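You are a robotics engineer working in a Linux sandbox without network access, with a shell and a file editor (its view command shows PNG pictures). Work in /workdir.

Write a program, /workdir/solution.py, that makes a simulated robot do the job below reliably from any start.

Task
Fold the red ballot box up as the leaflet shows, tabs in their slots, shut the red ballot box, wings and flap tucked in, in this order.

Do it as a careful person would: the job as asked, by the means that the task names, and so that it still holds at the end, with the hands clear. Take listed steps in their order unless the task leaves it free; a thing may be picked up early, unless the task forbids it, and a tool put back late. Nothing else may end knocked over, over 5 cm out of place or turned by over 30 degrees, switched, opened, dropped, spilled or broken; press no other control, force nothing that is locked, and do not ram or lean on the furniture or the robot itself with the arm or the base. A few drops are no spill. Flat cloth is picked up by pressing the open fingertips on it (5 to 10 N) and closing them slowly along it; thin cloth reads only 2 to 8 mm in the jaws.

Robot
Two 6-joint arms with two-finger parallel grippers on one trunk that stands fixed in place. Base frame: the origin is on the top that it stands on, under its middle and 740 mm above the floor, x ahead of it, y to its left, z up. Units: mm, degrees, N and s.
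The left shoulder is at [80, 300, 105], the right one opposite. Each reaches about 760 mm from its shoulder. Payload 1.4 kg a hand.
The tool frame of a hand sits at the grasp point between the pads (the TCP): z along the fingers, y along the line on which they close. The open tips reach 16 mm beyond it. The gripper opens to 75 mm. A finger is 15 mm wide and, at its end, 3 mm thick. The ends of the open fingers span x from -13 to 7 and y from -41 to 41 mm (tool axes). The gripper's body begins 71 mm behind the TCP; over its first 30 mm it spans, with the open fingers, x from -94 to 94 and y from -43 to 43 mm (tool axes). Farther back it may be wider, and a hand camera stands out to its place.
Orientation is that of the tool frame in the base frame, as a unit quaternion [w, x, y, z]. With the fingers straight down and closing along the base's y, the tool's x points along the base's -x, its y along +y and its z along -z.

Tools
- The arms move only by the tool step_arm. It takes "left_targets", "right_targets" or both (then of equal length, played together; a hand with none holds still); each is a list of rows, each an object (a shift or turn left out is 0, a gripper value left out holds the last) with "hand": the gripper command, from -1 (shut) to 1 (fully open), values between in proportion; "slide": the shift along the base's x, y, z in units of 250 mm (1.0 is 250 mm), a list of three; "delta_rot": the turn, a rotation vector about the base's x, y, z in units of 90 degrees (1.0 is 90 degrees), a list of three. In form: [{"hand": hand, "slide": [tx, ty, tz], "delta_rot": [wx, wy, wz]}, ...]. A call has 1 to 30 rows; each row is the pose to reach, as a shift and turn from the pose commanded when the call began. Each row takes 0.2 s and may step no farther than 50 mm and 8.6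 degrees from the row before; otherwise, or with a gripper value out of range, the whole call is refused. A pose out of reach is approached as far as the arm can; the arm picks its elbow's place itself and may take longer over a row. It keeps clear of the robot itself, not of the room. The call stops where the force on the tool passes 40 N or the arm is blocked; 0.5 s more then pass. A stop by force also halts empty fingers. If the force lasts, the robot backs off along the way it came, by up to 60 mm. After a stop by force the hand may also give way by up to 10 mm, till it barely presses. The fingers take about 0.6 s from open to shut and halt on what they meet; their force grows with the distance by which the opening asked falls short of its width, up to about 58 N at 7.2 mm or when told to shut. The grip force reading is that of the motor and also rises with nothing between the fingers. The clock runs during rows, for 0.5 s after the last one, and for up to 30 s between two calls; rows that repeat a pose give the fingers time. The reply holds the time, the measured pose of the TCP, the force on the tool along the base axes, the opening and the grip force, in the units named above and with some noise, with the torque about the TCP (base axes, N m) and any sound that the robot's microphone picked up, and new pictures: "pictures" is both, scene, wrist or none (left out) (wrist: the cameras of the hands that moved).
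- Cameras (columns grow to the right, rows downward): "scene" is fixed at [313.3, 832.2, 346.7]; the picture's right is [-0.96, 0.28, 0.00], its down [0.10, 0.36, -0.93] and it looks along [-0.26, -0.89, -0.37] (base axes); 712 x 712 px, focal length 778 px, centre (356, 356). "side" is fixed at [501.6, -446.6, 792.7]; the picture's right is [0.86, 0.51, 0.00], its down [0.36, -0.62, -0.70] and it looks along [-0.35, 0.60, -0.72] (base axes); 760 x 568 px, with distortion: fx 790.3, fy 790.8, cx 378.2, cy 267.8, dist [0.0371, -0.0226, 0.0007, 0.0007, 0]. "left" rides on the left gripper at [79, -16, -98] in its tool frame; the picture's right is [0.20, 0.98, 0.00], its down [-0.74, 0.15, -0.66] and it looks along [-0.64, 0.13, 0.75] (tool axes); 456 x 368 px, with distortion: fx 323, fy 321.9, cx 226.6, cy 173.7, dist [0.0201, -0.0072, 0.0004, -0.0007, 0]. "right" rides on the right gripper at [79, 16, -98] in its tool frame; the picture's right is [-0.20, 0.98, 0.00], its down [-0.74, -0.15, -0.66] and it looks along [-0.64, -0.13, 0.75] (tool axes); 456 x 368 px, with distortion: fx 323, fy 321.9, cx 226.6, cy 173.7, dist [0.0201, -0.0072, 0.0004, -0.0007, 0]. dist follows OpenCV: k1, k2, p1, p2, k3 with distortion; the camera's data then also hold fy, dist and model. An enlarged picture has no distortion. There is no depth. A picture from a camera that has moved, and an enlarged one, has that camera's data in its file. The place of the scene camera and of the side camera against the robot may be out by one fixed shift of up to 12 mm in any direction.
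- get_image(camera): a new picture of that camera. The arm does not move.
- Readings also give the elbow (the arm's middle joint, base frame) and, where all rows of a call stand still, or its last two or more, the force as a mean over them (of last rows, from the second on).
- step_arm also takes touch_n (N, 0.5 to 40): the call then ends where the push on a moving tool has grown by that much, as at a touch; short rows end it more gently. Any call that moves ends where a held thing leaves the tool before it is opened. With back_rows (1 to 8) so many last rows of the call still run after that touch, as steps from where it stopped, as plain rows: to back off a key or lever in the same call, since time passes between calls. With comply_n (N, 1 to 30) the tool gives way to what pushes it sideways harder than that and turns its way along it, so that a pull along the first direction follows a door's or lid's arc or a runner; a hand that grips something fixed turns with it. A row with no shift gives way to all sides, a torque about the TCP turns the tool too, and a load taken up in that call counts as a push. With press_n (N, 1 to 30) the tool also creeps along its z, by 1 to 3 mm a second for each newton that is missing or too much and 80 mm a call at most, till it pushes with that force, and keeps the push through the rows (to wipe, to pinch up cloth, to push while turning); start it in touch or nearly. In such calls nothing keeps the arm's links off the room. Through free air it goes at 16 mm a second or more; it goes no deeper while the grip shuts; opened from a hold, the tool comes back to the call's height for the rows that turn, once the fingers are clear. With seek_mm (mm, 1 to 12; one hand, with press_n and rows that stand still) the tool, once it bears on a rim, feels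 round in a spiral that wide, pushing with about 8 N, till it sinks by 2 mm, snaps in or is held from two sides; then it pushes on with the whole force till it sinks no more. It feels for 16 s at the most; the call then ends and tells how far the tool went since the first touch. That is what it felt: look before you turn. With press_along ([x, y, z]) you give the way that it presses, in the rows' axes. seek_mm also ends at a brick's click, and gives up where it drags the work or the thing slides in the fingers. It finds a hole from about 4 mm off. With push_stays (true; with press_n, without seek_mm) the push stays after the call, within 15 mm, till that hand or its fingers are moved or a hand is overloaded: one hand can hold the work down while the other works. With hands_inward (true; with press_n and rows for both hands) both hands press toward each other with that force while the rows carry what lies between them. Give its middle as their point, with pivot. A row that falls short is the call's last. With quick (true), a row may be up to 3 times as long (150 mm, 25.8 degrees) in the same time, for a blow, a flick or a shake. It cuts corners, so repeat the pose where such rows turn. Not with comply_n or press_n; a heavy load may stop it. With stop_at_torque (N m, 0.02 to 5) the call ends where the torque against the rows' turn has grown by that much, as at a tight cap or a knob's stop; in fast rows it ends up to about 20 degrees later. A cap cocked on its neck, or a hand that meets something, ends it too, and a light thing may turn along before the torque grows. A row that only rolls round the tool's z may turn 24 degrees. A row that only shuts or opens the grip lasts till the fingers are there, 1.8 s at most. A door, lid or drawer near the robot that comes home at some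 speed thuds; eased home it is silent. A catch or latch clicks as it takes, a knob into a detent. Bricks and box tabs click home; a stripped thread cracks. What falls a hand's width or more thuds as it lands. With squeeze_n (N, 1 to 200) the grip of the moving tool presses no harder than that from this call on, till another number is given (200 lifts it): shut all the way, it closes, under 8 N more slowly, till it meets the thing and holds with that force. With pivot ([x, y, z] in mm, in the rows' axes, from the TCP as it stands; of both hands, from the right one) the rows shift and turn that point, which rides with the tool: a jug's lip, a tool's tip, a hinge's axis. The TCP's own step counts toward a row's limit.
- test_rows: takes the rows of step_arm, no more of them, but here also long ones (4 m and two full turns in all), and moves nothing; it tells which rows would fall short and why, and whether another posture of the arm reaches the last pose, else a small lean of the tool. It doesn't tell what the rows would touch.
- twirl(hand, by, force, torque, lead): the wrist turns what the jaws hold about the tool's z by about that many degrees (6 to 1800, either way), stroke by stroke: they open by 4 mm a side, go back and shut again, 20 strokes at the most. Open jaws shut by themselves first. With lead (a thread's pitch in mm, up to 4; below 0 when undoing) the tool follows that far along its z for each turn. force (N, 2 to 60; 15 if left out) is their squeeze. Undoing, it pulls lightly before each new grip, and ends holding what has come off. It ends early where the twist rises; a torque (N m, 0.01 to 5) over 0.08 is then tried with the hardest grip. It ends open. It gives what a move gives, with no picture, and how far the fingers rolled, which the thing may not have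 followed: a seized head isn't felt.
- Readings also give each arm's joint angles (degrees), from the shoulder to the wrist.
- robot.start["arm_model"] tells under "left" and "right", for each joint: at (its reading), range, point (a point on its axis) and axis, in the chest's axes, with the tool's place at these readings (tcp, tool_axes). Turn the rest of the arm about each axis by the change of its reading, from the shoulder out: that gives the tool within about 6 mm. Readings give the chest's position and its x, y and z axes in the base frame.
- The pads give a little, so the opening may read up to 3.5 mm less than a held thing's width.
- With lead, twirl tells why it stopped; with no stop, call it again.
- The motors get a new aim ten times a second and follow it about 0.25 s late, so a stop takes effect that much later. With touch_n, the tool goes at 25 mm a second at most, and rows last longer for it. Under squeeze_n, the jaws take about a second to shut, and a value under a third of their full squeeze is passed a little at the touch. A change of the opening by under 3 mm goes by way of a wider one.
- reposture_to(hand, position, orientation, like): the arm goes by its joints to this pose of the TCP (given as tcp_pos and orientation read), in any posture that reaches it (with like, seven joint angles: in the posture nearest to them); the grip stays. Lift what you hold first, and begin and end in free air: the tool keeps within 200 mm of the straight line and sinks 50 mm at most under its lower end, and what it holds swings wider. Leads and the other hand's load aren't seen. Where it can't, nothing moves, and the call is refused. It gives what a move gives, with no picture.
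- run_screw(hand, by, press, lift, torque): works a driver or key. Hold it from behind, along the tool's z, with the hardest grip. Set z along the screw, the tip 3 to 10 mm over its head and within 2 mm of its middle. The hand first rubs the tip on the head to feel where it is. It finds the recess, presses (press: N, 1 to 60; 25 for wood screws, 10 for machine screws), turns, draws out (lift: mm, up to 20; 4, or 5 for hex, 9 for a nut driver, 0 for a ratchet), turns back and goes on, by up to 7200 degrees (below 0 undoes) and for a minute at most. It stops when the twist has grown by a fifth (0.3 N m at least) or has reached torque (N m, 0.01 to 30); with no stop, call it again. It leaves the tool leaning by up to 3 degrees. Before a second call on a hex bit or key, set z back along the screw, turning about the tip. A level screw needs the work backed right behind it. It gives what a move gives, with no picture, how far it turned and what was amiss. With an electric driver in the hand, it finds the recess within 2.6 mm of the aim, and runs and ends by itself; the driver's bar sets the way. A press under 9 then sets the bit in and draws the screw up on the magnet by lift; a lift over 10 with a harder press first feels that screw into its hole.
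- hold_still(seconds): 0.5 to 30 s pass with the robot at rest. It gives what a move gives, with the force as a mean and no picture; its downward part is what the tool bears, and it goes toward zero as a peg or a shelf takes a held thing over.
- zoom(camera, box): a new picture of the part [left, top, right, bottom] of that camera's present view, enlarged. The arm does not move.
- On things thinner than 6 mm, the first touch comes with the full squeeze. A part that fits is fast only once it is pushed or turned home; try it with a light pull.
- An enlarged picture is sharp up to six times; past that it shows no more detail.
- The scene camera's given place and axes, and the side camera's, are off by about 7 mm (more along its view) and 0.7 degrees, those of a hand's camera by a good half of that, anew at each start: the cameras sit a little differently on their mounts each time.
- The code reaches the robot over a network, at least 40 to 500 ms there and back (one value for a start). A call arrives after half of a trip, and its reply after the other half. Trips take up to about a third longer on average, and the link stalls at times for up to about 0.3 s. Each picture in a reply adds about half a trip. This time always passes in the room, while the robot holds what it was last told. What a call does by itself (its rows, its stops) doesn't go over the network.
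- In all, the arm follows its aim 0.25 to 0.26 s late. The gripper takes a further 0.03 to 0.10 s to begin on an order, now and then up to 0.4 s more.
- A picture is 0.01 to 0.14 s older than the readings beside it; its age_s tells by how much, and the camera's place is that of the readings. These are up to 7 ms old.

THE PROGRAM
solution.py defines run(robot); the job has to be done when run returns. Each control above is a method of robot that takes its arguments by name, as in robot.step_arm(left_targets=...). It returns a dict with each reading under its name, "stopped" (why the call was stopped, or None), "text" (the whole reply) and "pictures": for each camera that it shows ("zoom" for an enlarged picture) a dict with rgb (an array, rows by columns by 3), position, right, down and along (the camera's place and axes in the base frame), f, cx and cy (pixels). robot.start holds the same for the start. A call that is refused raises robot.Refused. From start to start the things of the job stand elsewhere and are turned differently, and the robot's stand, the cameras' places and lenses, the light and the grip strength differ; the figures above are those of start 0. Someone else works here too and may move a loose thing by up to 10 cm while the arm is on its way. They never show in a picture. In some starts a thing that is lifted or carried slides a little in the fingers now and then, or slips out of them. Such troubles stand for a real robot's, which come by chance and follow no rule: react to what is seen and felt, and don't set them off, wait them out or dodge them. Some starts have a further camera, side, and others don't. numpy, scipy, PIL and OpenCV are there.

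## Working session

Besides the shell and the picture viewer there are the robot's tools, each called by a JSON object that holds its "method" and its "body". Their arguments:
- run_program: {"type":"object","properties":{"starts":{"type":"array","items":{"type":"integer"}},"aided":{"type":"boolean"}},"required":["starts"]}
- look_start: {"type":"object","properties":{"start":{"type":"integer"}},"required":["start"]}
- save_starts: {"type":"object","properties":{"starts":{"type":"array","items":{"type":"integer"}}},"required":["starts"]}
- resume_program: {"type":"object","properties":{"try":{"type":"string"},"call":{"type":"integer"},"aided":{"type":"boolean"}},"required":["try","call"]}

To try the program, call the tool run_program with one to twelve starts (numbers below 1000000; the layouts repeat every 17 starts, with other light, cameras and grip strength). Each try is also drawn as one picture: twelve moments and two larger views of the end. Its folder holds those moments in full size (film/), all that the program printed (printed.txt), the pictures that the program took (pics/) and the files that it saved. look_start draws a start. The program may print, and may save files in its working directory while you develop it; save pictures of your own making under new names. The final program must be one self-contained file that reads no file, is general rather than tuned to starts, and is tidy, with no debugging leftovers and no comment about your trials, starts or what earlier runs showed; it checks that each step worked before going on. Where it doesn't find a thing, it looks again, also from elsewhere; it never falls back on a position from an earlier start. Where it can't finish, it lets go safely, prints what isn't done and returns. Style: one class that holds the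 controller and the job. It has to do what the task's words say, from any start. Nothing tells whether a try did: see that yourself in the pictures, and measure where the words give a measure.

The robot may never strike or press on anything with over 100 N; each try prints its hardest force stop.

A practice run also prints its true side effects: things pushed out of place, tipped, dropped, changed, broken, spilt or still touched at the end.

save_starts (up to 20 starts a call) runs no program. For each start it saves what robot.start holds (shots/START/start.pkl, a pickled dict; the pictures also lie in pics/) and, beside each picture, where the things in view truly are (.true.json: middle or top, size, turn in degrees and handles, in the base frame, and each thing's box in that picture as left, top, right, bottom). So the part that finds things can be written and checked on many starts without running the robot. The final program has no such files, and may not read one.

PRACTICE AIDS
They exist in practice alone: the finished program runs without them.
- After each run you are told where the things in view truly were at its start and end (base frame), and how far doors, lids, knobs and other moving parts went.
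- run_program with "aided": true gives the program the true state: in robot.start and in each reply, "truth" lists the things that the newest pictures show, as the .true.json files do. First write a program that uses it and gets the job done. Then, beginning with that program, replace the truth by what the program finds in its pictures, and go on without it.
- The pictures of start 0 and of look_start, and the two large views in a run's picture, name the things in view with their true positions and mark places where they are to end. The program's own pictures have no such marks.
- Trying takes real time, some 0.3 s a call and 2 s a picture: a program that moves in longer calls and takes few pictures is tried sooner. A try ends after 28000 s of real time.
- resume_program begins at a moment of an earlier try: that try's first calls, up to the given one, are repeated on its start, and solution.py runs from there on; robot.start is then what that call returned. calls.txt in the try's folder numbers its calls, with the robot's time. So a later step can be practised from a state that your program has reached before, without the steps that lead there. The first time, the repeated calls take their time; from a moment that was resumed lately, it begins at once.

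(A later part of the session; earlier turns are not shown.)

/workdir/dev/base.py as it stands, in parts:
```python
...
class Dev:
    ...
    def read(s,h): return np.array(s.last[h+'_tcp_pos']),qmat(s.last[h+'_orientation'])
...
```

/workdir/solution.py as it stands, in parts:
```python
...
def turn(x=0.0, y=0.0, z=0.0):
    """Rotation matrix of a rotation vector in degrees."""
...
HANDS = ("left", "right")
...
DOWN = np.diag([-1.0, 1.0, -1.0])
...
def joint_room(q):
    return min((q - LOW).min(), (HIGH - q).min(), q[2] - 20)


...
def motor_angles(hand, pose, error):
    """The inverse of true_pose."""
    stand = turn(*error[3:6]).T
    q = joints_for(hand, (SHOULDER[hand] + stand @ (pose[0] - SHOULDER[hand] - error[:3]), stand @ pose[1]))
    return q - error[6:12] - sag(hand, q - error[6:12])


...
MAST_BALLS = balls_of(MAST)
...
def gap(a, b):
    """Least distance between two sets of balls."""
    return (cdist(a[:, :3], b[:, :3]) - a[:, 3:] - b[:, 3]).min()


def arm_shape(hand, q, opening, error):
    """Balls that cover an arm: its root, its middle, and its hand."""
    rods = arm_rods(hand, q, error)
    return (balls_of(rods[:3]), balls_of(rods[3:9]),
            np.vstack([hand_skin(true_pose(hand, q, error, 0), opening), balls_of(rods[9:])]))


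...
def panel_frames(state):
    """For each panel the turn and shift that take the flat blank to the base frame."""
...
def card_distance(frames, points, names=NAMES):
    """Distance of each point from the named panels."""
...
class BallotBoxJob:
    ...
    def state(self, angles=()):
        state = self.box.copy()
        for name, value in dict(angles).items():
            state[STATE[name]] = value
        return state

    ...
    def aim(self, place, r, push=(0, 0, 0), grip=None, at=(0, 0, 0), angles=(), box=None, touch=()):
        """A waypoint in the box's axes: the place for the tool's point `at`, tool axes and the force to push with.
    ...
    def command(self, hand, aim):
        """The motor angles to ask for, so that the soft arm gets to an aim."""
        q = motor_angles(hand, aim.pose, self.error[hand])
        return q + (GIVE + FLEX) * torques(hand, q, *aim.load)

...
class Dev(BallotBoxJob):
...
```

```bash
cd /workdir; cat dev/d_job.py
```

```text
    # ------------------------------------------------------------ handling

    def press(self, hand, aim):
        """Brings the shut fingers down on an aim and presses with its push."""
        self.travel(hand, self.moved(aim, (0, 0, 20)))
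        self.move(12, hold=1, **{hand: self.moved(aim, (0, 0, -2), 0.2)})
        self.move(12, hold=2, **{hand: self.moved(aim, (0, 0, -2), 1)})

    def lift_off(self, hand, by=(0, 0, 30), grip=None):
        """Takes the load off a hand where it is, and draws it away."""
        here = self.aim(self.tip(hand), self.box_axes().T @ self.pose(hand)[1], grip=grip)
        self.move(20, **{hand: [here, self.moved(here, by)]})

    def pin(self, hand, points, way, leans):
        """Presses the floor down at one of some points, clear of the other hand's way and of what that folds."""
        ways = ([self.aim((*point, 2 * HALF + 6 * abs(r[2, 0])), r, (0, 0, -20), 0, angles=angles, touch=["floor"])
                 for angles in ({}, zip(NAMES[1:], way[-1].state[6:]))]
                for r in tool_turns(leans) for point in points)
        self.press(hand, self.roomiest(hand, ways, self.sweep(OTHER[hand], way[-3:]), 20)[0])

    def push_aim(self, crease, angle, panel, point, r, angles=(), touch=()):
        """The aim at which the shut fingers bear on a panel's outside, near a point, with a crease at an angle."""
        angles = {crease: angle, **dict(angles)}
        place, frame = self.spot(panel, (*point, 0), angles)
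        skin = BLADE_SKIN @ r.T @ frame + (*point, 0)
        depth = skin[on_panel(INDEX[panel], skin[:, :2]), 2].max()
        _, hinge, (dx, dy), _ = PANELS[crease]
        lever = abs(np.subtract(point, hinge) @ (dy, -dx))
        force = MOMENT[crease.rstrip("+-")] / lever * np.clip((angle - self.angle(crease)) / 20, 0, 1)
        return self.aim(place - (depth + HALF) * frame[:, 2], r, force * frame[:, 2], 0, angles=angles,
                        touch=[panel, *touch])

    # ------------------------------------------------------------ the front wall

    def find_table_edge(self, hand):
        """Feels for the table's far edge, beside the blank."""
        frames, near, far = panel_frames(self.box), 230.0, 430.0
        lines = [block(np.arange(near + 40, far, 10), (y,), (0,)) for y in SIGN[hand] * np.arange(0, 420, 10)]
        y = next(line[0, 1] for line in lines[12:] if card_distance(frames, line).min() > 22)
        r = self.box_axes().T @ axes((0.15, 0, -1), (0, -SIGN[hand], 0))
        for _ in range(4):
            x = (near + far) / 2
            aim = self.aim(self.to_box(np.array([x, y, 15])), r, grip=0)
            self.travel(hand, aim, margin=10)
            self.move(12, hold=2, **{hand: self.moved(aim, (0, 0, -27))})
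            near, far = (x, far) if self.pose(hand)[0][2] > -4.5 else (near, x)
            self.move(**{hand: aim})
        self.edge = far + 4

    def drag_blank(self, hand, shift):
        """Presses on the flat blank's middle and slides it along the table."""
        along = self.box_axes().T @ np.r_[shift, 0]
        along += 9 * unit(along)
        ways = ([self.aim((0, y, 3) + t * along, r, 3.2 * unit(along) - (0, 0, 9), 0, touch=NAMES) for t in (0, 0.5, 1)]
                for r in tool_turns((0, 20)) for y in (45, 20, -10))
        way = self.roomiest(hand, ways, enough=35)
        start = self.moved(way[0], (0, 0, 0))
        start.load = (np.array([0, 0, -9.0]), start.load[1])
        self.press(hand, start)
        self.move(10, hold=1, **{hand: [self.moved(a, (0, 0, -2), 1) for a in way]})
        self.lift_off(hand)
        self.box[:2] += shift

    def raise_front(self, hand):
        other = OTHER[hand]
        self.find_table_edge(hand)
        self.travel(hand, self.home[hand])
        x = 45 * np.sign(self.box_axes()[0, 0])
        for _ in range(4):
            lack = self.edge + 6 - self.to_base((x, -95, 0))[0]
            if abs(lack - -8) < 14:
                break
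            self.drag_blank(other, (lack + 8, 0))
            self.travel(other, self.home[other])
            self.look()
        self.check('edge')
        self.scoop_front(hand, x)

    def scoop_front(self, hand, x):
        other = OTHER[hand]
        ways = ([self.push_aim("front", a, "front", (x, y), r) for a, y in
                 ((-4, -110), (12, -110), (30, -107), (50, -104), (70, -104), (90, -104), (110, -104), (128, -104), (144, -104))]
                for r in blade_turns((0, 1, 0), (40, 34, 28, 22)))
        way = self.roomiest(hand, ([self.moved(w[0], (0, -30, z)) for z in (45, 0)] + w for w in ways), MAST_BALLS, 18)
        points = [p for p in product((x, 0, -x), (25, 40)) if self.to_base((*p, 0))[0] < self.edge - 35]
        self.pin(other, points, way, (0, 20, 35))
        self.travel(hand, way[0])
        self.follow(hand, way[1:], 2.5)
        self.move(**{hand: [self.moved(a, (0, 0, 0)) for a in way[-2:-5:-1]] + [self.moved(way[-4], (0, -35, 10))]})
        self.box[STATE["front"]] = sprung(144)
        self.lift_off(other, (0, 0, 40))
        self.look()

    # ------------------------------------------------------------ the front wall as a handle

    def stations(self, goal):
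        """Places (x, y, z, yaw) of the box on the way to a goal (x, y, yaw)."""
        change = np.array([*goal[:2], 0, goal[2]]) - self.box[:4]
        change[3] = (change[3] + 180) % 360 - 180
        return [self.box[:4] + t * change for t in np.linspace(0, 1, 2 + int(abs(change[3]) / 15))]

    def take_hold(self, hand, goal, leans=(0, 20, -20), places=(0,), other=None):
        """Grips the front wall from above, in a way that lets the box be taken to a goal."""
        ways = ([self.aim((x, -56.5, 24), r, grip=44, box=box, touch=["front"]) for box in self.stations(goal)]
                for lean in leans for x in places for side in (1, -1)
                for r in [axes((sind(lean), 0, -cosd(lean)), (side, 0, 0))])
        aim = self.roomiest(hand, ways, other)[0]
        over = self.moved(aim, (0, -40 * cosd(self.angle("front")), 0))
        self.travel(hand, self.moved(over, (0, 0, 55)))
        offset = self.follow(hand, over, 2.5, 2)
        self.move(hold=4, **{hand: self.moved(aim, offset, grip=0)})
        self.holder, self.handle = hand, (self.to_box(aim.pose[0]), self.box_axes().T @ aim.pose[1])
        self.box[STATE["front"]] = 90

    def held_aim(self, box=None, lift=0.0, tilt=0.0, press=0.0):
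        """The holding hand's aim for a place of the box, lifted, or tilted so that its + end rises."""
        (place, r), lean, pivot = self.handle, turn(y=-tilt), np.array([-98 * np.sign(tilt), 0, 0])
        return self.aim(pivot + lean @ (place - pivot) + (0, 0, lift), lean @ r, (0, 0, -press), 0, box=box)

    def carry(self, goal):
        stations = self.stations(goal)
        self.move(**{self.holder: [self.held_aim(box, 3) for box in stations]})
        self.box[:4] = stations[-1]
        self.follow(self.holder, self.held_aim(), 2.5, 2)

    def let_go(self):
        hand, self.holder = self.holder, None
        here = self.aim(self.tip(hand), self.handle[1], grip=44)
        self.move(hold=3, **{hand: here})
        self.move(**{hand: self.moved(here, (0, 0, 60))})

    # ------------------------------------------------------------ the back wall

    def back_ways(self, x):
        for r in blade_turns((0, -1, 0), (54, 48, 42)):
            way = [self.push_aim("back", a, "flap", (x, y), r) for a, y in ((5, 274), (20, 270), (38, 266), (56, 262), (74, 258), (92, 250))]
            way += [self.push_aim("back", a, "lid", (x, y), r) for a, y in ((102, 200), (106, 145))]
            way += [self.push_aim("back", a, "back", (x, 106), r, {"lid": 1.6 * min(0, 110 - a)}, ["lid"]) for a in (108, 118, 128)]
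            yield [self.moved(way[0], (0, 30, z)) for z in (30, 0)] + way

    def raise_back(self, hand, goal):
        other, end = OTHER[hand], np.sign(cosd(goal[2]))
        self.travel(other, self.home[other])
        self.take_hold(hand, goal);self.snap('held','side');self.show('held')
        self.carry(goal);self.look()
        way = self.roomiest(other, self.back_ways(52 * end))
        self.travel(other, way[0])
        self.move(hold=2, **{hand: self.held_aim(tilt=13 * end)});self.snap('tilt','side','scene');self.show('tilt')
        self.follow(other, way[1:3], 3, 1)
        self.move(**{hand: self.held_aim()})
        self.let_go();self.snap('rest','side');self.show('rest')
        self.pin(hand, list(product((40 * end, 0), (-14, -22))), way, (8, 14, 22))
        self.follow(other, way[3:], 3)
        self.snap('end','side');self.show('end')
        self.move(**{other: [self.moved(way[-1], (0, y, 0)) for y in (0, 85)]})
        self.lift_off(hand, (0, 0, 80))
        self.look()

    # ------------------------------------------------------------ ears and side walls

    def ear_ways(self, wall, end, top=146):
        name, side = f"{wall} ear{MARK[end]}", 1 if wall == "back" else -1
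        first = self.angle(name)
        angles = np.linspace(first - 12, top, 2 + int((top - first) / 24))
        for lean, swing, roll in product((40, 50, 28), (0.3, 0), range(0, 360, 45)):
            r = turn(y=end * lean) @ turn(z=roll) @ DOWN
            way = [self.push_aim(name, a, name, (134 * end, 76 * side), turn(z=-end * side * swing * (a - 30)) @ r, (),
                                 ["floor", "outer" + MARK[end]])
                   for a in angles]
            yield [self.moved(way[0], (30 * end, 5 * side, 30))] + way

    def fold_ear(self, hand, wall, end):
        name = f"{wall} ear{MARK[end]}"
        way = self.roomiest(hand, self.ear_ways(wall, end), enough=20)
        self.travel(hand, way[0])
        self.follow(hand, way[1:], 2);self.snap('ear','side');self.show('ear')
        self.box[STATE[name]] = sprung(way[-1].state[STATE[name]])
        back = [self.moved(a, (0, 0, 0)) for a in way[::-1] if a.state[STATE[name]] > self.angle(name) - 30]
        self.move(**{hand: back + [self.moved(back[-1], (30 * end, 0, 30))]})

    def side_ways(self, end):
        outer, inner = "outer" + MARK[end], "inner" + MARK[end]
        for y, r in product((0, 30, -30), blade_turns((-end, 0, 0), (54, 48, 42))):
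            way = [self.push_aim(outer, a, inner, (x * end, y), r) for a, x in ((9, 216), (28, 213), (50, 210), (72, 208), (92, 205))]
            yield [self.moved(way[0], (30 * end, 0, z)) for z in (30, 0)] + way

    def raise_side(self, hand, end):
        way = self.roomiest(hand, self.side_ways(end), enough=18)
        self.travel(hand, way[0])
        self.move(hold=2, **{self.holder: self.held_aim(tilt=8 * end)});self.snap('tilt','side');self.show('tilt')
        self.follow(hand, way[1:3], 3, 1)
        self.move(**{self.holder: self.held_aim(press=4)})
        self.follow(hand, way[3:], 3, 1);self.snap('side','side');self.show('side')
        self.move(**{hand: [self.moved(a, (12 * end, 0, -8)) for a in way[:-4:-1]] + [self.moved(way[-3], (45 * end, 0, -10))]})
        self.box[STATE["outer" + MARK[end]]] = sprung(92)

    def roll_ways(self, end):
        outer, top, inner = (name + MARK[end] for name in ("outer", "top", "inner"))
        for slant, side, y in product((0, 15, 30), (-1, 1), (-10, 10)):
            way = []
            for wall, roll, lean in ((self.angle(outer) - 14, 0, 38), (62, 10, 36), (82, 18, 32), (90, 38, 26), (90, 62, 22),
                                     (90, 86, 20), (90, 108, 16), (90, 130, 10), (90, 150, 3), (90, 166, 0), (90, 180, 0)):
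                angles = {outer: wall, top: roll / 2, inner: roll / 2}
                place, frame = self.spot(inner, (214 * end, y, -HALF), angles)
                r = turn(x=slant) @ turn(y=end * lean) @ axes((0, 0, -1), (0, side, 0))
                grip = 70 if roll < 90 else (100.5 - end * place[0]) / cosd(lean)
                push = MOMENT["inner"] / 50 * frame[:, 2] * min(1, (roll + 1) / 18) if roll < 90 else (-2.5 * end, 0, -2.4 * sind(roll))
                way.append(self.aim(place, r, push, grip, (0, -end * np.sign(r[0, 1]) * grip / 2, 0), angles,
                                    touch=[outer, top, inner, "floor", "front ear" + MARK[end], "back ear" + MARK[end]]))
            yield [self.moved(way[0], (25 * end, 0, 0))] + way

    def roll_side(self, hand, end):
        way = self.roomiest(hand, self.roll_ways(end), enough=18)
        self.travel(hand, way[0])
        self.verbose=2
        offset = self.follow(hand, way[1:], 2, 1)
        self.verbose=0
        self.move(hold=4, **{hand: self.moved(way[-1], offset, 1, 0)});self.snap('pinch');self.show('pinch')
        self.move(hold=3, **{hand: self.moved(way[-1], offset, 0, 30)})
        self.move(**{hand: self.moved(way[-1], (0, 0, 70), 0, 30)})
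        self.look()
```

{"method": "resume_program", "body": {"try": "027_start11", "call": 99, "aided": true}}

```text
start 11: the program crashed; ended at 423 s after 138 calls; force stops 0; side effects: ballot box front is still touched; ballot box left inner is still touched; picture: runs/029_start11/film.png
truly, at the start (base frame, mm): red ballot box middle [186.0, 17.0, 2.0], turned 80.0 degrees; red ballot box right inner wall middle [223.0, 212.0, 2.0], turned to 0.0 degrees (shut 90.0, open 0.0); red ballot box right front ear middle [293.0, 119.0, 2.0], turned to -0.0 degrees (shut 90.0, open 0.0); red ballot box right wall top middle [216.0, 179.0, 2.0], turned to 0.0 degrees (shut 90.0, open 0.0); red ballot box left front ear middle [250.0, -117.0, 2.0], turned to -0.0 degrees (shut 90.0, open 0.0); red ballot box right outer wall middle [210.0, 144.0, 2.0], turned to -0.0 degrees (shut 90.0, open 0.0); red ballot box left inner wall middle [150.0, -179.0, 2.0], turned to 0.0 degrees (shut 90.0, open 0.0); red ballot box left wall top middle [157.0, -146.0, 2.0], turned to 0.0 degrees (shut 90.0, open 0.0); red ballot box left outer wall middle [163.0, -111.0, 2.0], turned to -0.0 degrees (shut 90.0, open 0.0); red ballot box right back ear middle [123.0, 150.0, 2.0], turned to -0.0 degrees (shut 90.0, open 0.0); red ballot box front wall middle [273.0, 1.0, 2.0], turned to 0.0 degrees (shut 90.0, open 0.0); red ballot box left back ear middle [80.0, -86.0, 2.0], turned to 0.0 degrees (shut 90.0, open 0.0); red ballot box right lid wing middle [34.0, 157.0, 2.0], turned to 0.0 degrees (shut 90.0, open 0.0); red ballot box back wall middle [100.0, 32.0, 2.0], turned to -0.0 degrees (shut 90.0, open 0.0)
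truly, at the end (base frame, mm): red ballot box middle [224.0, -57.0, 10.0], turned -100.0 degrees; red ballot box left inner wall middle [237.0, 21.0, 84.0], turned to 71.2 degrees (shut 90.0, open 0.0); red ballot box left wall top middle [243.0, 52.0, 81.0], turned to 31.8 degrees (shut 90.0, open 0.0); red ballot box front wall middle [167.0, -50.0, 41.0], turned to 88.8 degrees (shut 90.0, open 0.0); red ballot box left outer wall middle [242.0, 46.0, 47.0], turned to 73.1 degrees (shut 90.0, open 0.0); red ballot box left front ear middle [208.0, 40.0, 47.0], turned to 88.0 degrees (shut 90.0, open 0.0); red ballot box left back ear middle [288.0, 28.0, 54.0], turned to 83.2 degrees (shut 90.0, open 0.0); red ballot box right front ear middle [147.0, -168.0, 32.0], turned to -1.8 degrees (shut 90.0, open 0.0); red ballot box right outer wall middle [202.0, -185.0, 2.0], turned to 2.3 degrees (shut 90.0, open 0.0); red ballot box left lid wing middle [353.0, 25.0, 120.0], turned to 0.9 degrees (shut 90.0, open 0.0); red ballot box back wall middle [295.0, -71.0, 37.0], turned to 61.1 degrees (shut 90.0, open 0.0); red ballot box right wall top middle [197.0, -220.0, 2.0], turned to 1.5 degrees (shut 90.0, open 0.0); red ballot box right back ear middle [274.0, -189.0, 28.0], turned to 0.9 degrees (shut 90.0, open 0.0); red ballot box lid middle [335.0, -83.0, 113.0], turned to -0.5 degrees (shut 90.0, open 0.0); red ballot box right inner wall middle [191.0, -254.0, 2.0], turned to 1.3 degrees (shut 90.0, open 0.0); red ballot box right lid wing middle [317.0, -192.0, 106.0], turned to 0.8 degrees (shut 90.0, open 0.0)
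truly, parts that move: red ballot box right inner wall turns from 90 (shut) to 0 (open) degrees: 0 at the start, 0 to 1.3 on the way, 1.3 at the end; red ballot box right front ear turns from 90 (shut) to 0 (open) degrees: -0 at the start, -1.9 to -0 on the way, -1.8 at the end; red ballot box right wall top turns from 90 (shut) to 0 (open) degrees: 0 at the start, 0 to 4.1 on the way, 1.5 at the end; red ballot box left front ear turns from 90 (shut) to 0 (open) degrees: -0 at the start, -1.9 to 145.9 on the way, 88 at the end; red ballot box right outer wall turns from 90 (shut) to 0 (open) degrees: -0 at the start, -0 to 2.5 on the way, 2.3 at the end; red ballot box left inner wall turns from 90 (shut) to 0 (open) degrees: 0 at the start, 0 to 112.8 on the way, 71.2 at the end; red ballot box left wall top turns from 90 (shut) to 0 (open) degrees: 0 at the start, 0 to 58.9 on the way, 31.8 at the end; red ballot box left outer wall turns from 90 (shut) to 0 (open) degrees: -0 at the start, -0 to 90.4 on the way, 73.1 at the end
 be-=83 o-=79 t-=24 i-=4
 lack[-0,-0,0]off[-2,2,-2]#216 L[-100,-10,93]f[-2,-1,-1]g70 [219,-67,2] -100/0 F=90 B=58 fe+=-2 fe-=90 be-=92 o-=90 t-=30 i-=7
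 lack[2,-1,-0]off[-2,2,-2]#218 L[-89,-9,81]f[-0,-1,3]g70 [219,-67,2] -100/0 F=90 B=58 fe+=-2 fe-=90 be-=94 o-=90 t-=45 i-=13
 lack[2,-2,-4]off[-1,1,-2]#220 L[-82,-8,66]f[-1,1,4]g70 [219,-67,2] -100/0 F=90 B=59 fe+=-2 fe-=90 be-=98 o-=90 t-=59 i-=19
 lack[-0,-0,-5]off[1,-0,-5]#222 L[-74,-10,54]f[-4,-1,5]g55 [219,-67,2] -100/0 F=90 B=59 fe+=-2 fe-=91 be-=97 o-=90 t-=46 i-=53
 lack[1,-0,-5]off[0,-0,-9]#224 L[-79,-10,40]f[-5,-1,9]g44 [219,-67,2] -100/0 F=90 B=60 fe+=-2 fe-=90 be-=90 o-=89 t-=33 i-=92
 lack[-2,-1,-5]off[1,-0,-13]#226 L[-82,-9,31]f[-7,-2,10]g38 [219,-67,2] -100/0 F=90 B=60 fe+=-2 fe-=90 be-=90 o-=90 t-=29 i-=109
 lack[-7,-1,-9]off[-0,-1,-17]#228 L[-83,-9,30]f[-6,1,14]g37 [219,-67,2] -100/0 F=90 B=61 fe+=-2 fe-=90 be-=90 o-=90 t-=29 i-=111
 lack[-11,-2,-11]off[-6,-2,-25]#230 L[-84,-8,30]f[-4,1,20]g35 [219,-67,2] -100/0 F=90 B=62 fe+=-2 fe-=90 be-=90 o-=90 t-=29 i-=112
 lack[-10,-2,-11]off[-15,-3,-25]#232 L[-85,-8,30]f[-1,1,19]g34 [219,-67,2] -100/0 
pinch#235 L[-87,-7,31]f[-1,1,19]g33 R[34,-56,24]f[2,-0,4]g2 [219,-67,2] -100/0 F=90 B=62 fe+=-2 fe-=90 be-=90 o-=90 t-=30 i-=113
TEXT 237 ['stopped in row 4 (left hand): the held thing left the tool; the commanded pose is now the measured one']
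Traceback (most recent call last):
  File "solution.py", line 1320, in run
    s.roll_side('left',-1);s.check('roll')
    ~~~~~~~~~~~^^^^^^^^^^^
  File "solution.py", line 1214, in roll_side
    self.move(**{hand: self.moved(way[-1], (0, 0, 70), 0, 30)})
    ~~~~~~~~~^^^^^^^^^^^^^^^^^^^^^^^^^^^^^^^^^^^^^^^^^^^^^^^^^^
  File "solution.py", line 659, in move
    self.drive({h: [(self.command(h, a), a.grip) for a in w] for h, w in ways.items()}, step, hold)
    ~~~~~~~~~~^^^^^^^^^^^^^^^^^^^^^^^^^^^^^^^^^^^^^^^^^^^^^^^^^^^^^^^^^^^^^^^^^^^^^^^^^^^^^^^^^^^^^
  File "solution.py", line 1245, in drive
    return super().drive(ways,*a,**k)
           ~~~~~~~~~~~~~^^^^^^^^^^^^^
  File "solution.py", line 694, in drive
    raise Unfinished(reply["stopped"] or "a pose was out of reach")
<run_path>.Unfinished: stopped in row 4 (left hand): the held thing left the tool; the commanded pose is now the measured one
```

```bash
cd /workdir; cat dev/b_vis.py; cat dev/off.py
```

```text
# ---------------------------------------------------------------- pictures
# A camera pose is (place, axes with the columns right, down, along).

RED = 0.2  # share of red above which a pixel is card


def make_view(picture, camera):
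    image = cv2.GaussianBlur(picture["rgb"].astype(np.float32), (0, 0), 0.7)
    excess = image[..., 0] - (image[..., 1] + image[..., 2]) / 2
    u, _, v = np.linalg.svd(np.array([picture["right"], picture["down"], picture["along"]], float).T)
    return SimpleNamespace(
        camera=camera, rgb=picture["rgb"], excess=excess, red=excess / (image.sum(2) + 12),
        given=(np.array(picture["position"], float), u @ v), size=np.array(excess.shape[::-1]),
        focal=np.array([picture["f"], picture.get("fy", picture["f"])]),
        centre=np.array([picture["cx"], picture["cy"]]) - 0.5, lens=picture.get("dist"), rods=[], hands=[])


def project(view, pose, points):
    local = (points - pose[0]) @ pose[1]
    x, y = (np.clip(local[..., k] / np.maximum(local[..., 2], 1e-3), -1.6, 1.6) for k in (0, 1))
    if view.lens is not None:
        k1, k2, p1, p2 = view.lens[:4]
        rr = x * x + y * y
        grow = 1 + k1 * rr + k2 * rr * rr
        x, y = (x * grow + 2 * p1 * x * y + p2 * (rr + 2 * x * x), y * grow + p1 * (rr + 2 * y * y) + 2 * p2 * x * y)
    return np.stack([x, y], -1) * view.focal + view.centre


def sample(image, pixels):
    return cv2.remap(image, pixels[..., 0].astype(np.float32), pixels[..., 1].astype(np.float32),
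                     cv2.INTER_LINEAR, borderMode=cv2.BORDER_REPLICATE)


def in_picture(view, pixels, margin=3):
    return ((pixels > margin) & (pixels < view.size - 1 - margin)).all(-1)


def behind_robot(view, origin, points):
    """Which points the robot hides from a camera at origin."""
    hidden = np.zeros(len(points), bool)
    for a, b, size in view.rods:
        hidden |= rod_distance(origin, points, np.asarray(a, float), np.asarray(b, float)) < size
    for (p, r), opening, margin in view.hands:
        o, d = (origin - p) @ r, (points - origin) @ r
        parts = [(PALM_HULL, o, d)] + [(hull, o * [1, s, 1] - [0, opening / 2, 0], d * [1, s, 1])
                                       for hull in FINGER_HULLS for s in (1, -1)]
        for hull, start, rays in parts:
            slope = rays @ hull[:, :3].T
            t = -(hull[:, :3] @ start + hull[:, 3] - margin) / np.where(abs(slope) < 1e-9, 1e-9, slope)
            hidden |= np.where(slope < 0, t, 0).max(1).clip(0) < np.where(slope >= 0, t, 1).min(1).clip(None, 1)
    return hidden


def silhouette(view, pose, frames, rim=RIM):
    """Visible samples of the card's outline: panel, flat point, pixel, outward normal."""
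    r, p = frames
    panel, origin = rim[:, 0].astype(int), pose[0]
    facing = np.sign(((origin - p) * r[:, :, 2]).sum(1))[panel]
    flat = np.column_stack([rim[:, 1:3], HALF * facing])
    points = np.einsum("nij,nj->ni", r[panel], flat) + p[panel]
    pixels, rays = project(view, pose, points), points - origin
    far = np.linalg.norm(rays, axis=1)
    keep = in_picture(view, pixels) & (rays @ pose[1][:, 2] > 20) & (abs((rays * r[panel, :, 2]).sum(1)) > 0.06 * far)
    rim, panel, facing, flat, points, pixels, rays, far = (
        a[keep] for a in (rim, panel, facing, flat, points, pixels, rays, far))
    outward = np.cross(rays, np.einsum("nij,nj->ni", r[panel, :, :2], rim[:, 3:5])) * facing[:, None]
    outward /= np.linalg.norm(outward, axis=1)[:, None] + 1e-9
    normals = project(view, pose, points + outward) - pixels
    normals /= np.linalg.norm(normals, axis=1)[:, None] + 1e-9
    keep = np.isinf(first_hit(frames, origin, rays + outward * (2.5 * np.maximum(1, far / view.focal[0]))[:, None]))
    keep[keep] = first_hit(frames, origin, (rays - 0.3 * outward)[keep]) > 1 - 6 / far[keep]
    keep[keep] = ~behind_robot(view, origin, points[keep])
    return panel[keep], flat[keep], pixels[keep], normals[keep]


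def match_edges(view, pose, frames, reach):
    """Pairs the outline with steps from red to not red within reach pixels."""
    panel, flat, pixels, normals = silhouette(view, pose, frames)
    found, offset = np.zeros(len(panel), bool), np.zeros(len(panel))
    if len(panel):
        t = np.arange(-reach - 3, reach + 3.01, 0.5)
        line = pixels[:, None] + normals[:, None] * t[None, :, None]
        excess, red, seen, t = sample(view.excess, line), sample(view.red, line), in_picture(view, line, 0), t[6:-6]
        step = excess[:, 4:-8] - excess[:, 8:-4]
        crossing = (red[:, :-12] > RED) & (red[:, 12:] < RED) & seen[:, :-12] & seen[:, 12:]
        score = np.where(crossing, step * np.exp(-0.5 * (t / reach) ** 2), 0)
        row, best = np.arange(len(panel)), score.argmax(1).clip(1, len(t) - 2)
        a, b, c = (step[row, best + k] for k in (-1, 0, 1))
        offset = t[best] + np.clip(0.25 * (a - c) / np.minimum(a - 2 * b + c, -1e-6), -0.5, 0.5)
        found = score[row, best] > 4
    return SimpleNamespace(panel=panel[found], flat=flat[found], normals=normals[found], sought=panel,
                           pixels=(pixels + normals * offset[:, None])[found])


def edge_errors(view, pose, frames, match):
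    points = np.einsum("nij,nj->ni", frames[0][match.panel], match.flat) + frames[1][match.panel]
    return ((project(view, pose, points) - match.pixels) * match.normals).sum(1)


def fit_edges(views, model, x, prior, spread, reaches, extra=None, before=None):
    """Robust least squares of x; model(x) gives (camera pose, panel frames) for each view."""
    x, free = np.array(x, float), np.flatnonzero(spread > 0)
    for reach in reaches:
        if before:
            before(x)
        matches = [match_edges(v, *m, reach) for v, m in zip(views, model(x))]

        def errors(y):
            return np.concatenate([edge_errors(v, *m, e) for v, m, e in zip(views, model(y), matches)]
                                  + [extra(y) if extra else []])

        base, count = errors(x), sum(len(m.panel) for m in matches)
        slope = np.column_stack([(errors(x + 0.02 * np.eye(len(x))[k]) - base) / 0.02 for k in free])
        change = np.zeros(len(free))
        for _ in range(6):
            weight = 0.4 / (1 + ((base + slope @ change) / max(1.0, reach / 3)) ** 2) ** 2
            weight[count:] = 1
            info = slope.T @ (slope * weight[:, None]) + np.diag(spread[free] ** -2.0)
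            change = -np.linalg.solve(info, slope.T @ (weight * base) + (x - prior)[free] / spread[free] ** 2)
        x[free] += change
    doubt = np.zeros(len(x))
    doubt[free] = np.sqrt(np.diag(np.linalg.inv(info)))
    left = np.split((base + slope @ change)[:count], np.cumsum([len(m.panel) for m in matches])[:-1])
    return SimpleNamespace(x=x, doubt=doubt, matches=matches, agree=[abs(e) < 2 for e in left],
                           share=[(abs(e) < 2).sum() / max(1, len(m.sought)) for e, m in zip(left, matches)])


def picture_shift(view, pose, frames, span):
    """The shift in the picture that lays the outline best on the rim of the red."""
    _, _, pixels, normals = silhouette(view, pose, frames)
    if not len(pixels):
        return np.zeros(2)
    card = cv2.GaussianBlur((view.red > RED).astype(np.float32), (0, 0), 3)
    steps = np.arange(-span, span + 1, 3)
    shifts = np.stack(np.meshgrid(steps, steps), -1).reshape(-1, 1, 2)
    score = (sample(card, pixels - 5 * normals + shifts) - sample(card, pixels + 5 * normals + shifts)).mean(1)
    return shifts[score.argmax(), 0]


def search_blank(views, poses, cell=4.0):
    """Place and yaw of the flat blank on the table, and how well it fits there."""
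    xs, ys = np.arange(-500, 900, cell), np.arange(-800, 800, cell)
    points = np.stack([*np.meshgrid(xs, ys), np.full((len(ys), len(xs)), 2 * HALF)], -1)
    votes = np.zeros(points.shape[:2], np.float32)
    for view, pose in zip(views, poses):
        pixels = project(view, pose, points)
        red, seen = sample(view.red, pixels) > RED, in_picture(view, pixels) & ((points - pose[0]) @ pose[1][:, 2] > 50)
        seen[seen & ~red] = ~behind_robot(view, pose[0], points[seen & ~red])
        votes += seen * np.where(red, 1, -1)
    votes, half, best = votes.clip(-1, 1), int(330 / cell), (-np.inf, None)
    for yaw in range(0, 360, 3):
        shape = np.zeros((2 * half + 1,) * 2, np.float32)
        for _, _, _, outline in PANELS.values():
            cv2.fillConvexPoly(shape, np.int32(16 * (np.array(outline) @ turn(z=yaw)[:2, :2].T / cell + half)), 1,
                               shift=4)
        score = cv2.matchTemplate(votes, (2 * shape - cv2.dilate(shape, np.ones((9, 9)))) / shape.sum(), cv2.TM_CCORR)
        row, column = np.unravel_index(score.argmax(), score.shape)
        if score.max() > best[0]:
            best = (float(score.max()), (xs[column + half], ys[row + half], yaw))
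    return best


def finger_apex(view, guess, up):
    """Pixel of a dark fingertip in front of the red card, near a guess; None if it is not clear."""
    steps = np.arange(-26, 26, 0.25)
    across = np.array([-up[1], up[0]])
    patch = sample(view.excess, guess - steps[:, None, None] * up + steps[None, :, None] * across)
    dark = (patch < 0.5 * np.percentile(patch, 70)).astype(np.uint8)
    _, labels = cv2.connectedComponents(dark)
    if not 0.03 < dark.mean() < 0.45 or not labels[-1].any():
        return None
    rows, columns = np.nonzero(labels == np.bincount(labels[-1][labels[-1] > 0]).argmax())
    end = columns[rows < rows.min() + 14]
    if rows.min() == 0 or np.ptp(end) > 70:
        return None
    return guess - steps[rows.min()] * up + (steps[0] + 0.25 * end.mean()) * across

"offline run of the built solution.py on an ideal robot (needs a checkpoint blob)"
import sys,numpy as np
G={};exec(open('/workdir/solution.py').read(),G)
from scipy.spatial.transform import Rotation
D=G['Dev']
def call(s,control,**a):
    s.n+=1;r=dict(s.reading);r.update(text='',stopped=None)
    for h in G['HANDS']:
        p,R=s.sent[h]
        if getattr(s,'want',{}).get(h) is not None:
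            pose,load=s.want[h];q=G['motor_angles'](h,pose,s.error[h])+G['FLEX']*G['torques'](h,G['motor_angles'](h,pose,s.error[h]),*load);p,R=G['chain'](h,q)[0]
        r[h+'_tcp_pos']=p-16*R[:,2];r[h+'_orientation']=np.roll(Rotation.from_matrix(R).as_quat(),1);r[h+'_gripper_width']=max(s.grip[h],2.5)
    s.reading=r;return r
D.call=call;D.force=lambda s,h:np.array([0,0,9.]);D.close=D.snap=D.show=D.look=D.cheat=D.check=lambda *a,**k:None
old,oldt=D.move,D.travel
def move(s,*a,**k):
    s.want=getattr(s,'want',{})
    for h in G['HANDS']:
        if h in k: w=k[h][-1] if isinstance(k[h],list) else k[h];s.want[h]=(w.pose,w.load)
    old(s,*a,**k)
def travel(s,h,*a,**k):
    s.want=getattr(s,'want',{});s.want[h]=None;oldt(s,h,*a,**k)
D.move=move;D.travel=travel
def edge(s,h): s.edge=300
D.find_table_edge=edge
class R: start={}
G['run'](R())
```

```bash
cd /workdir; cat runs/029_start11/printed.txt | head -70; ls runs/029_start11
```

```text
 plan right [70,77,113,108,61,30] z [0,0,-100] x [-100,0,0] q [37,-9,132,57,87,53] 0.1s
held#105 L[312,-110,136]f[-0,0,0]g0 R[-1,-58,23]f[0,-0,1]g2 [212,14,2] 79/0 F=89 fe+=-2 fe-=-2
look#110  [206,-99,2] -14/0 F=90 fe+=-2 fe-=-2
 plan left [94,97,107,17,17,24] z [34,-76,-55] x [-94,-28,-20] q [45,14,131,-12,60,57] 0.5s
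tilt#114 L[53,304,38]f[0,0,0]g0 R[-13,-54,48]f[2,-0,3]g2 [200,-97,28] -15/10 F=89 fe+=-2 fe-=-2 o-=3 t-=6 i-=2
rest#121 L[50,274,5]f[0,0,-0]g0 R[-3,-60,80]f[0,-0,-0]g44 [204,-104,2] -15/0 F=82 B=2 L=2 fe+=-2 fe-=-2
 plan right [104,90,149,46,40,7] z [0,37,-93] x [-100,-0,0] q [23,-4,144,36,82,38] 3.9s
end#139 L[51,32,36]f[1,4,1]g0 R[37,-23,4]f[0,-1,24]g0 [203,-105,2] -15/0 F=75 B=124 L=-2 fe+=-2 fe-=-2
look#143  [203,-104,2] -15/0 F=75 B=67 fe+=-2 fe-=-2
CHECK back call 143 t 289.5 real 128
 plan right [40,49,68,236,61,29] z [0,0,-100] x [100,0,0] q [68,-5,128,56,86,-56] 0.0s
look#155  [217,-88,2] -55/0 F=82 B=64 fe+=-2 fe-=-2
 plan right [94,26,88,257,59,29] z [-34,-0,-94] x [94,-0,-34] q [63,-16,137,39,80,-17] 0.0s
look#164  [218,-59,2] -98/0 F=90 B=63 fe+=-2 fe-=-2
CHECK B call 164 t 325.6 real 176
 plan left [94,61,95,37,58,24] z [47,-0,-88] x [-0,-100,-0] q [45,7,125,35,65,42] 0.5s
ear#175 L[-67,-28,20]f[-1,-1,-1]g0 R[34,-55,25]f[-1,1,3]g2 [218,-60,2] -99/0 F=90 B=63 fe+=-2 fe-=146
look#178  [218,-60,2] -99/0 F=90 B=63 fe+=-2 fe-=78
 plan left [67,125,112,38,44,10] z [63,44,-64] x [57,-82,-0] q [37,0,147,-12,70,75] 0.5s
ear#189 L[-64,44,31]f[-1,0,0]g0 R[34,-55,25]f[0,0,3]g2 [218,-60,2] -99/0 F=90 B=58 fe+=-2 fe-=78 be-=150
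look#192  [218,-60,2] -99/0 F=90 B=58 fe+=-2 fe-=78 be-=83
CHECK ears call 192 t 365.7 real 254
 plan left [71,50,185,70,26,35] z [81,-0,-59] x [0,-100,0] q [26,-0,124,37,38,30] 0.1s
tilt#195 L[-247,-1,42]f[1,-0,0]g0 R[41,-55,36]f[-1,0,4]g2 [218,-64,18] -99/7 F=90 B=58 fe+=-2 o+=2 t+=4 fe-=78 be-=83
side#204 L[-94,1,112]f[-1,-0,2]g0 R[40,-54,24]f[2,-1,4]g2 [219,-67,2] -100/0 F=89 B=58 fe+=-2 fe-=88 be-=83 o-=71 t-=32 i-=9
look#207  [219,-67,2] -100/0 F=89 B=58 fe+=-2 fe-=84 be-=83 o-=35 t-=16
CHECK side call 207 t 385.6 real 296
 plan left [76,53,97,14,35,29] z [0,0,-100] x [-0,-100,0] q [52,21,100,59,87,44] 0.2s
 lack[9,-5,-3]off[0,0,0]#210 L[-244,-5,24]f[-4,1,5]g70 [219,-67,2] -100/0 
 lack[-8,5,3]off[8,-4,-3]#212 L[-166,-15,83]f[-1,1,-1]g70 [219,-67,2] -100/0 F=89 B=58 fe+=-2 fe-=87 be-=83 o-=62 t-=19 i-=2
 lack[-4,2,-3]off[1,0,0]#214 L[-126,-12,101]f[-2,-0,0]g70 [219,-67,2] -100/0 F=89 B=58 fe+=-2 fe-=89 be-=83 o-=79 t-=24 i-=4
 lack[-0,-0,0]off[-2,2,-2]#216 L[-100,-10,93]f[-2,-1,-1]g70 [219,-67,2] -100/0 F=90 B=58 fe+=-2 fe-=90 be-=92 o-=90 t-=30 i-=7
 lack[2,-1,-0]off[-2,2,-2]#218 L[-89,-9,81]f[-0,-1,3]g70 [219,-67,2] -100/0 F=90 B=58 fe+=-2 fe-=90 be-=94 o-=90 t-=45 i-=13
 lack[2,-2,-4]off[-1,1,-2]#220 L[-82,-8,66]f[-1,1,4]g70 [219,-67,2] -100/0 F=90 B=59 fe+=-2 fe-=90 be-=98 o-=90 t-=59 i-=19
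 lack[-0,-0,-5]off[1,-0,-5]#222 L[-74,-10,54]f[-4,-1,5]g55 [219,-67,2] -100/0 F=90 B=59 fe+=-2 fe-=91 be-=97 o-=90 t-=46 i-=53
 lack[1,-0,-5]off[0,-0,-9]#224 L[-79,-10,40]f[-5,-1,9]g44 [219,-67,2] -100/0 F=90 B=60 fe+=-2 fe-=90 be-=90 o-=89 t-=33 i-=92
 lack[-2,-1,-5]off[1,-0,-13]#226 L[-82,-9,31]f[-7,-2,10]g38 [219,-67,2] -100/0 F=90 B=60 fe+=-2 fe-=90 be-=90 o-=90 t-=29 i-=109
 lack[-7,-1,-9]off[-0,-1,-17]#228 L[-83,-9,30]f[-6,1,14]g37 [219,-67,2] -100/0 F=90 B=61 fe+=-2 fe-=90 be-=90 o-=90 t-=29 i-=111
 lack[-11,-2,-11]off[-6,-2,-25]#230 L[-84,-8,30]f[-4,1,20]g35 [219,-67,2] -100/0 F=90 B=62 fe+=-2 fe-=90 be-=90 o-=90 t-=29 i-=112
 lack[-10,-2,-11]off[-15,-3,-25]#232 L[-85,-8,30]f[-1,1,19]g34 [219,-67,2] -100/0 
pinch#235 L[-87,-7,31]f[-1,1,19]g33 R[34,-56,24]f[2,-0,4]g2 [219,-67,2] -100/0 F=90 B=62 fe+=-2 fe-=90 be-=90 o-=90 t-=30 i-=113
TEXT 237 ['stopped in row 4 (left hand): the held thing left the tool; the commanded pose is now the measured one']
Traceback (most recent call last):
  File "solution.py", line 1320, in run
    s.roll_side('left',-1);s.check('roll')
    ~~~~~~~~~~~^^^^^^^^^^^
  File "solution.py", line 1214, in roll_side
    self.move(**{hand: self.moved(way[-1], (0, 0, 70), 0, 30)})
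    ~~~~~~~~~^^^^^^^^^^^^^^^^^^^^^^^^^^^^^^^^^^^^^^^^^^^^^^^^^^
  File "solution.py", line 659, in move
    self.drive({h: [(self.command(h, a), a.grip) for a in w] for h, w in ways.items()}, step, hold)
    ~~~~~~~~~~^^^^^^^^^^^^^^^^^^^^^^^^^^^^^^^^^^^^^^^^^^^^^^^^^^^^^^^^^^^^^^^^^^^^^^^^^^^^^^^^^^^^^
  File "solution.py", line 1245, in drive
    return super().drive(ways,*a,**k)
           ~~~~~~~~~~~~~^^^^^^^^^^^^^
  File "solution.py", line 694, in drive
    raise Unfinished(reply["stopped"] or "a pose was out of reach")
<run_path>.Unfinished: stopped in row 4 (left hand): the held thing left the tool; the commanded pose is now the measured one
calls.txt
ck_B.pkl
ck_back.pkl
ck_ears.pkl
ck_side.pkl
film
film.png
pics
printed.txt
solution.py
v105_held_side.jpg
v109_look_scene.jpg
v110_look_side.jpg
v113_tilt_side.jpg
v114_tilt_scene.jpg
v121_rest_side.jpg
v139_end_side.jpg
v142_look_scene.jpg
v143_look_side.jpg
v154_look_scene.jpg
v155_look_side.jpg
v163_look_scene.jpg
v164_look_side.jpg
v175_ear_side.jpg
v177_look_scene.jpg
v178_look_side.jpg
v189_ear_side.jpg
v191_look_scene.jpg
v192_look_side.jpg
v195_tilt_side.jpg
v204_side_side.jpg
v206_look_scene.jpg
v207_look_side.jpg
v210_t_side.jpg
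v212_t_side.jpg
v214_t_side.jpg
v216_t_side.jpg
v218_t_side.jpg
v220_t_side.jpg
v222_t_side.jpg
v224_t_side.jpg
v226_t_side.jpg
v228_t_side.jpg
v230_t_side.jpg
v232_t_side.jpg
v234_pinch_scene.jpg
v235_pinch_side.jpg
```

```bash
cd /workdir; ./v 4 480 'v(175|189|192|204|207|216|220|222|224|226|232|235)_.*side'
```

```text
/workdir/runs/029_start11 12
```

View /workdir/pics/m.png

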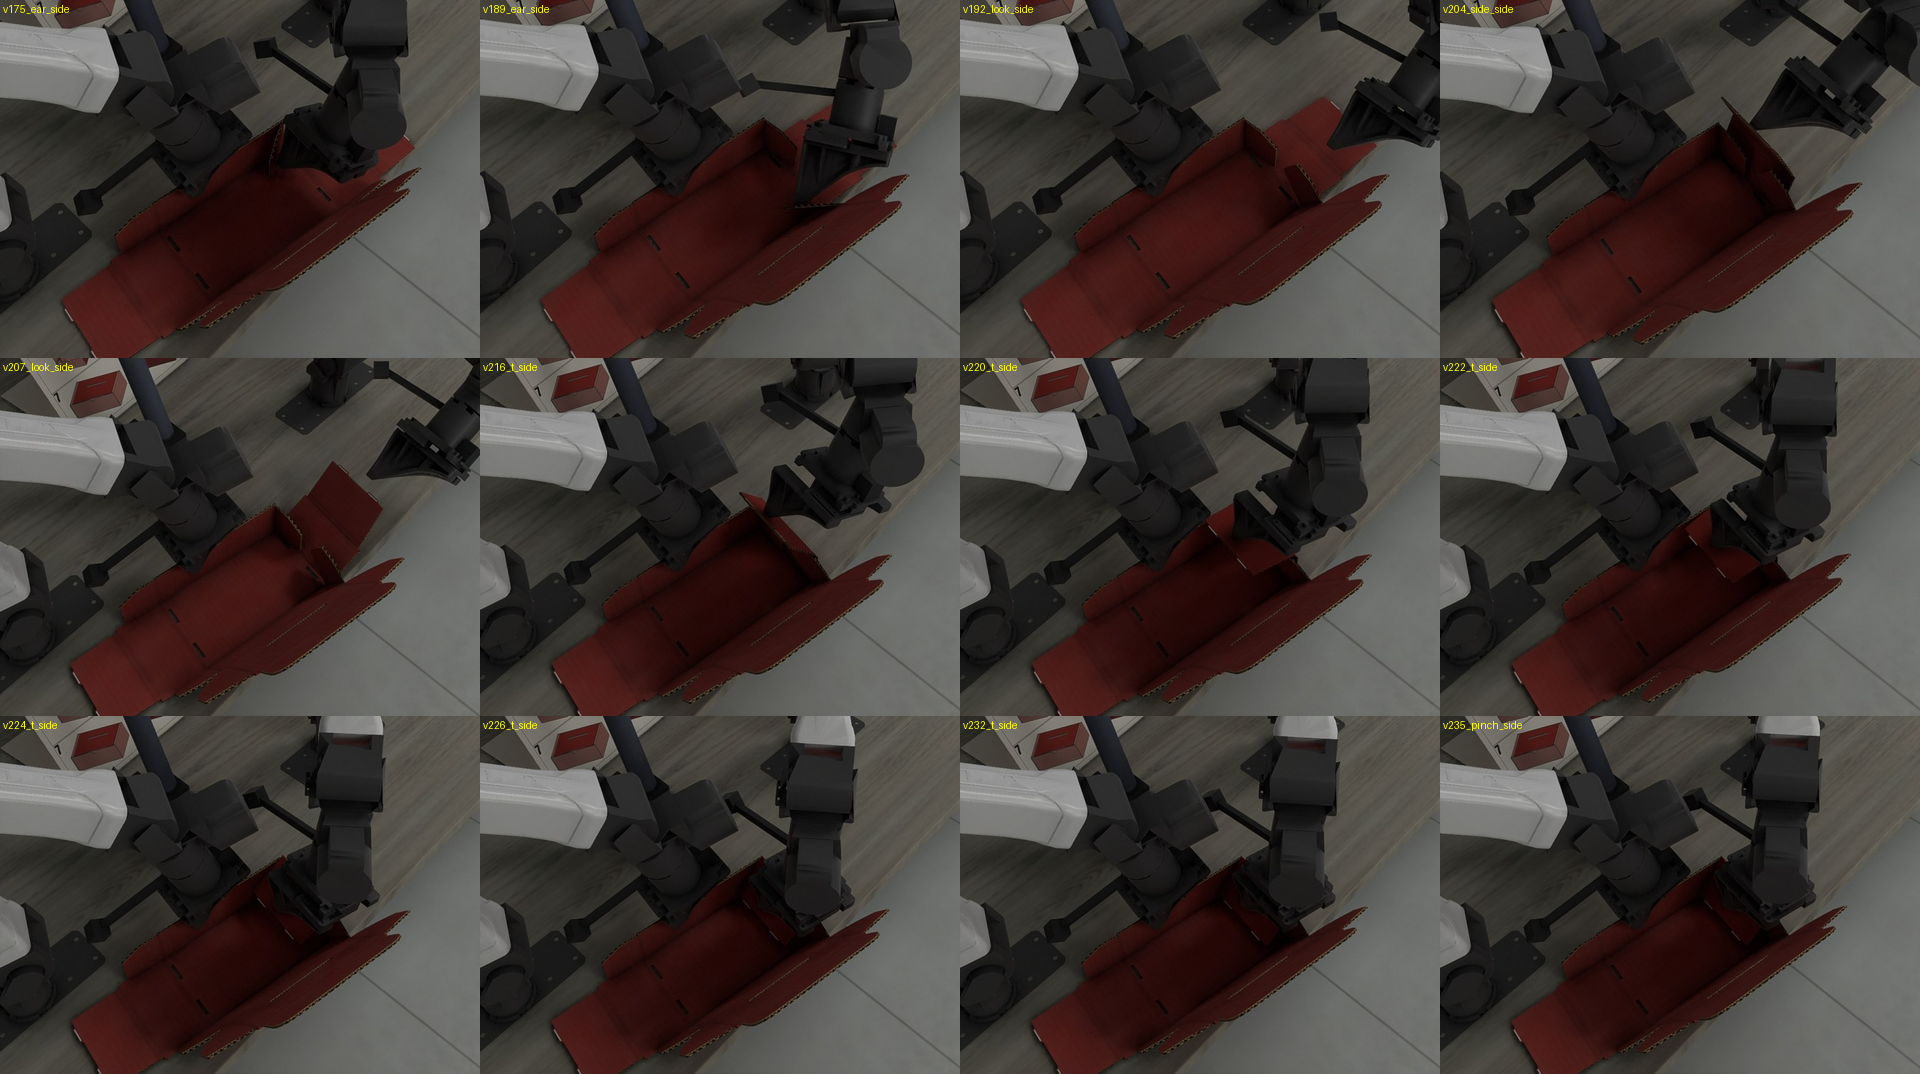

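```bash
cd /workdir
cat /tmp/s1.py; cat > /tmp/s2.py <<'E'
import sys,numpy as np
G={};exec(open('/workdir/solution.py').read(),G);globals().update(G)
class R: start={}
s=Dev(R());s.box[6:]=0
for h in HANDS: s.error[h][:]=0
s.edge=300
def bend(balls,name,rng,base,names):
    for a in rng:
        st=s.state({**base,name:a})
        if (card_distance(panel_frames(st),balls[:,:3],names)-balls[:,3]).min()>2: return a
    return -99
for pose in[(205,-95,-15),(215,-60,-15),(215,-20,-15),(215,-60,0),(215,-20,0),(215,-40,-30)]:
    s.box[[0,1,3]]=pose;res=[]
    for lean in(30,38,46):
      for az in(-40,-20,0,20,40):
        for roll in(0,180,30,-30,150,210):
          for x in(40,0,70):
            r=turn(z=az)@turn(x=lean)@turn(z=roll)@DOWN
            a=s.aim((x,-22,3+6*abs(r[2,0])),r,(0,0,-20),0)
            q=motor_angles('right',a.pose,s.error['right']);root,mid,tool=arm_shape('right',q,0,s.error['right'])
            rm=min(3*joint_room(q),3*joint_room(s.command('right',a))+6,gap(tool,root)+10,gap(np.vstack([mid,tool]),MAST_BALLS))
            if rm<12: continue
            b=np.vstack([mid,tool])
            L=bend(b,'lid',range(-90,1,3)[::-1],{'back':150},['lid','flap','wing+','wing-'])
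            F=bend(b,'front',range(84,0,-3),{},['front','front ear+','front ear-'])
            res.append((L,F,int(rm),lean,az,roll,x))
    res.sort(reverse=True);print(pose,res[:5])
E
python3 /tmp/s2.py
```

```text
G={};exec(open('/workdir/solution.py').read(),G);globals().update(G)
from multiprocessing import Pool
class R: start={}
s=Dev(R());s.error={h:np.zeros(18) for h in HANDS};s.edge=400
def best(hand,ways,other):
    m=0
    for w in ways:
        m=max(m,s.room(hand,w,other,m))
        if m>24: break
    return m
def f(g):
    s.box[:]=0;s.box[[0,1,3]]=g;s.box[STATE['front']]=90;s.box[STATE['back']]=65;e=-1
    hw=[[s.aim((x,-56.5,24),axes((sind(l),0,-cosd(l)),(sd,0,0)),grip=44)] for l in(-20,) for x in(35,) for sd in(1,-1)]
    rm=[s.room('right',w,MAST_BALLS) for w in hw];o=s.sweep('right',hw[int(np.argmax(rm))])
    out=[max(rm),best('left',s.ear_ways('front',e),o),best('left',s.ear_ways('back',e),o)]
    s.box[STATE['front ear-']]=s.box[STATE['back ear-']]=85
    out.append(best('left',s.side_ways(e),o));s.box[STATE['outer-']]=51;out.append(best('left',s.roll_ways(e),o))
    return g,ints(out)
for r in Pool(2).map(f,list(product((200,235),(-40,-90),(-75,-90,-105,-120)))): print(*r)
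(205, -95, -15) [(-15, 36, 72, 46, 0, 0, 70), (-15, 36, 52, 46, 0, 0, 40), (-24, 51, 84, 38, 0, 0, 70), (-24, 51, 65, 38, 0, 0, 40), (-27, 48, 98, 46, 40, -30, 70)]
(215, -60, -15) [(-18, 36, 75, 46, 0, 0, 70), (-18, 36, 56, 46, 0, 0, 40), (-24, 54, 91, 38, 0, 0, 70), (-27, 54, 73, 38, 0, 0, 40), (-27, 48, 116, 46, 40, -30, 70)]
(215, -20, -15) [(-18, 36, 78, 46, 0, 0, 70), (-27, 54, 97, 38, 0, 0, 70), (-27, 48, 125, 46, 40, -30, 70), (-27, 48, 124, 46, 40, -30, 40), (-27, 36, 61, 46, 0, 0, 40)]
(215, -60, 0) [(-18, 36, 119, 46, 0, 0, 70), (-18, 36, 98, 46, 0, 0, 40), (-24, 54, 129, 38, 0, 0, 70), (-24, 51, 110, 38, 0, 0, 40), (-27, 48, 85, 46, 40, -30, 40)]
(215, -20, 0) [(-18, 39, 123, 46, 0, 0, 70), (-18, 36, 102, 46, 0, 0, 40), (-27, 54, 137, 38, 0, 0, 70), (-27, 54, 117, 38, 0, 0, 40), (-27, 48, 80, 46, 40, -30, 70)]
(215, -40, -30) [(-18, 36, 36, 46, 0, 0, 70), (-27, 54, 57, 38, 0, 0, 70), (-27, 48, 125, 46, 40, -30, 70), (-27, 48, 107, 46, 40, -30, 40), (-27, 36, 23, 46, 0, 0, 40)]
```

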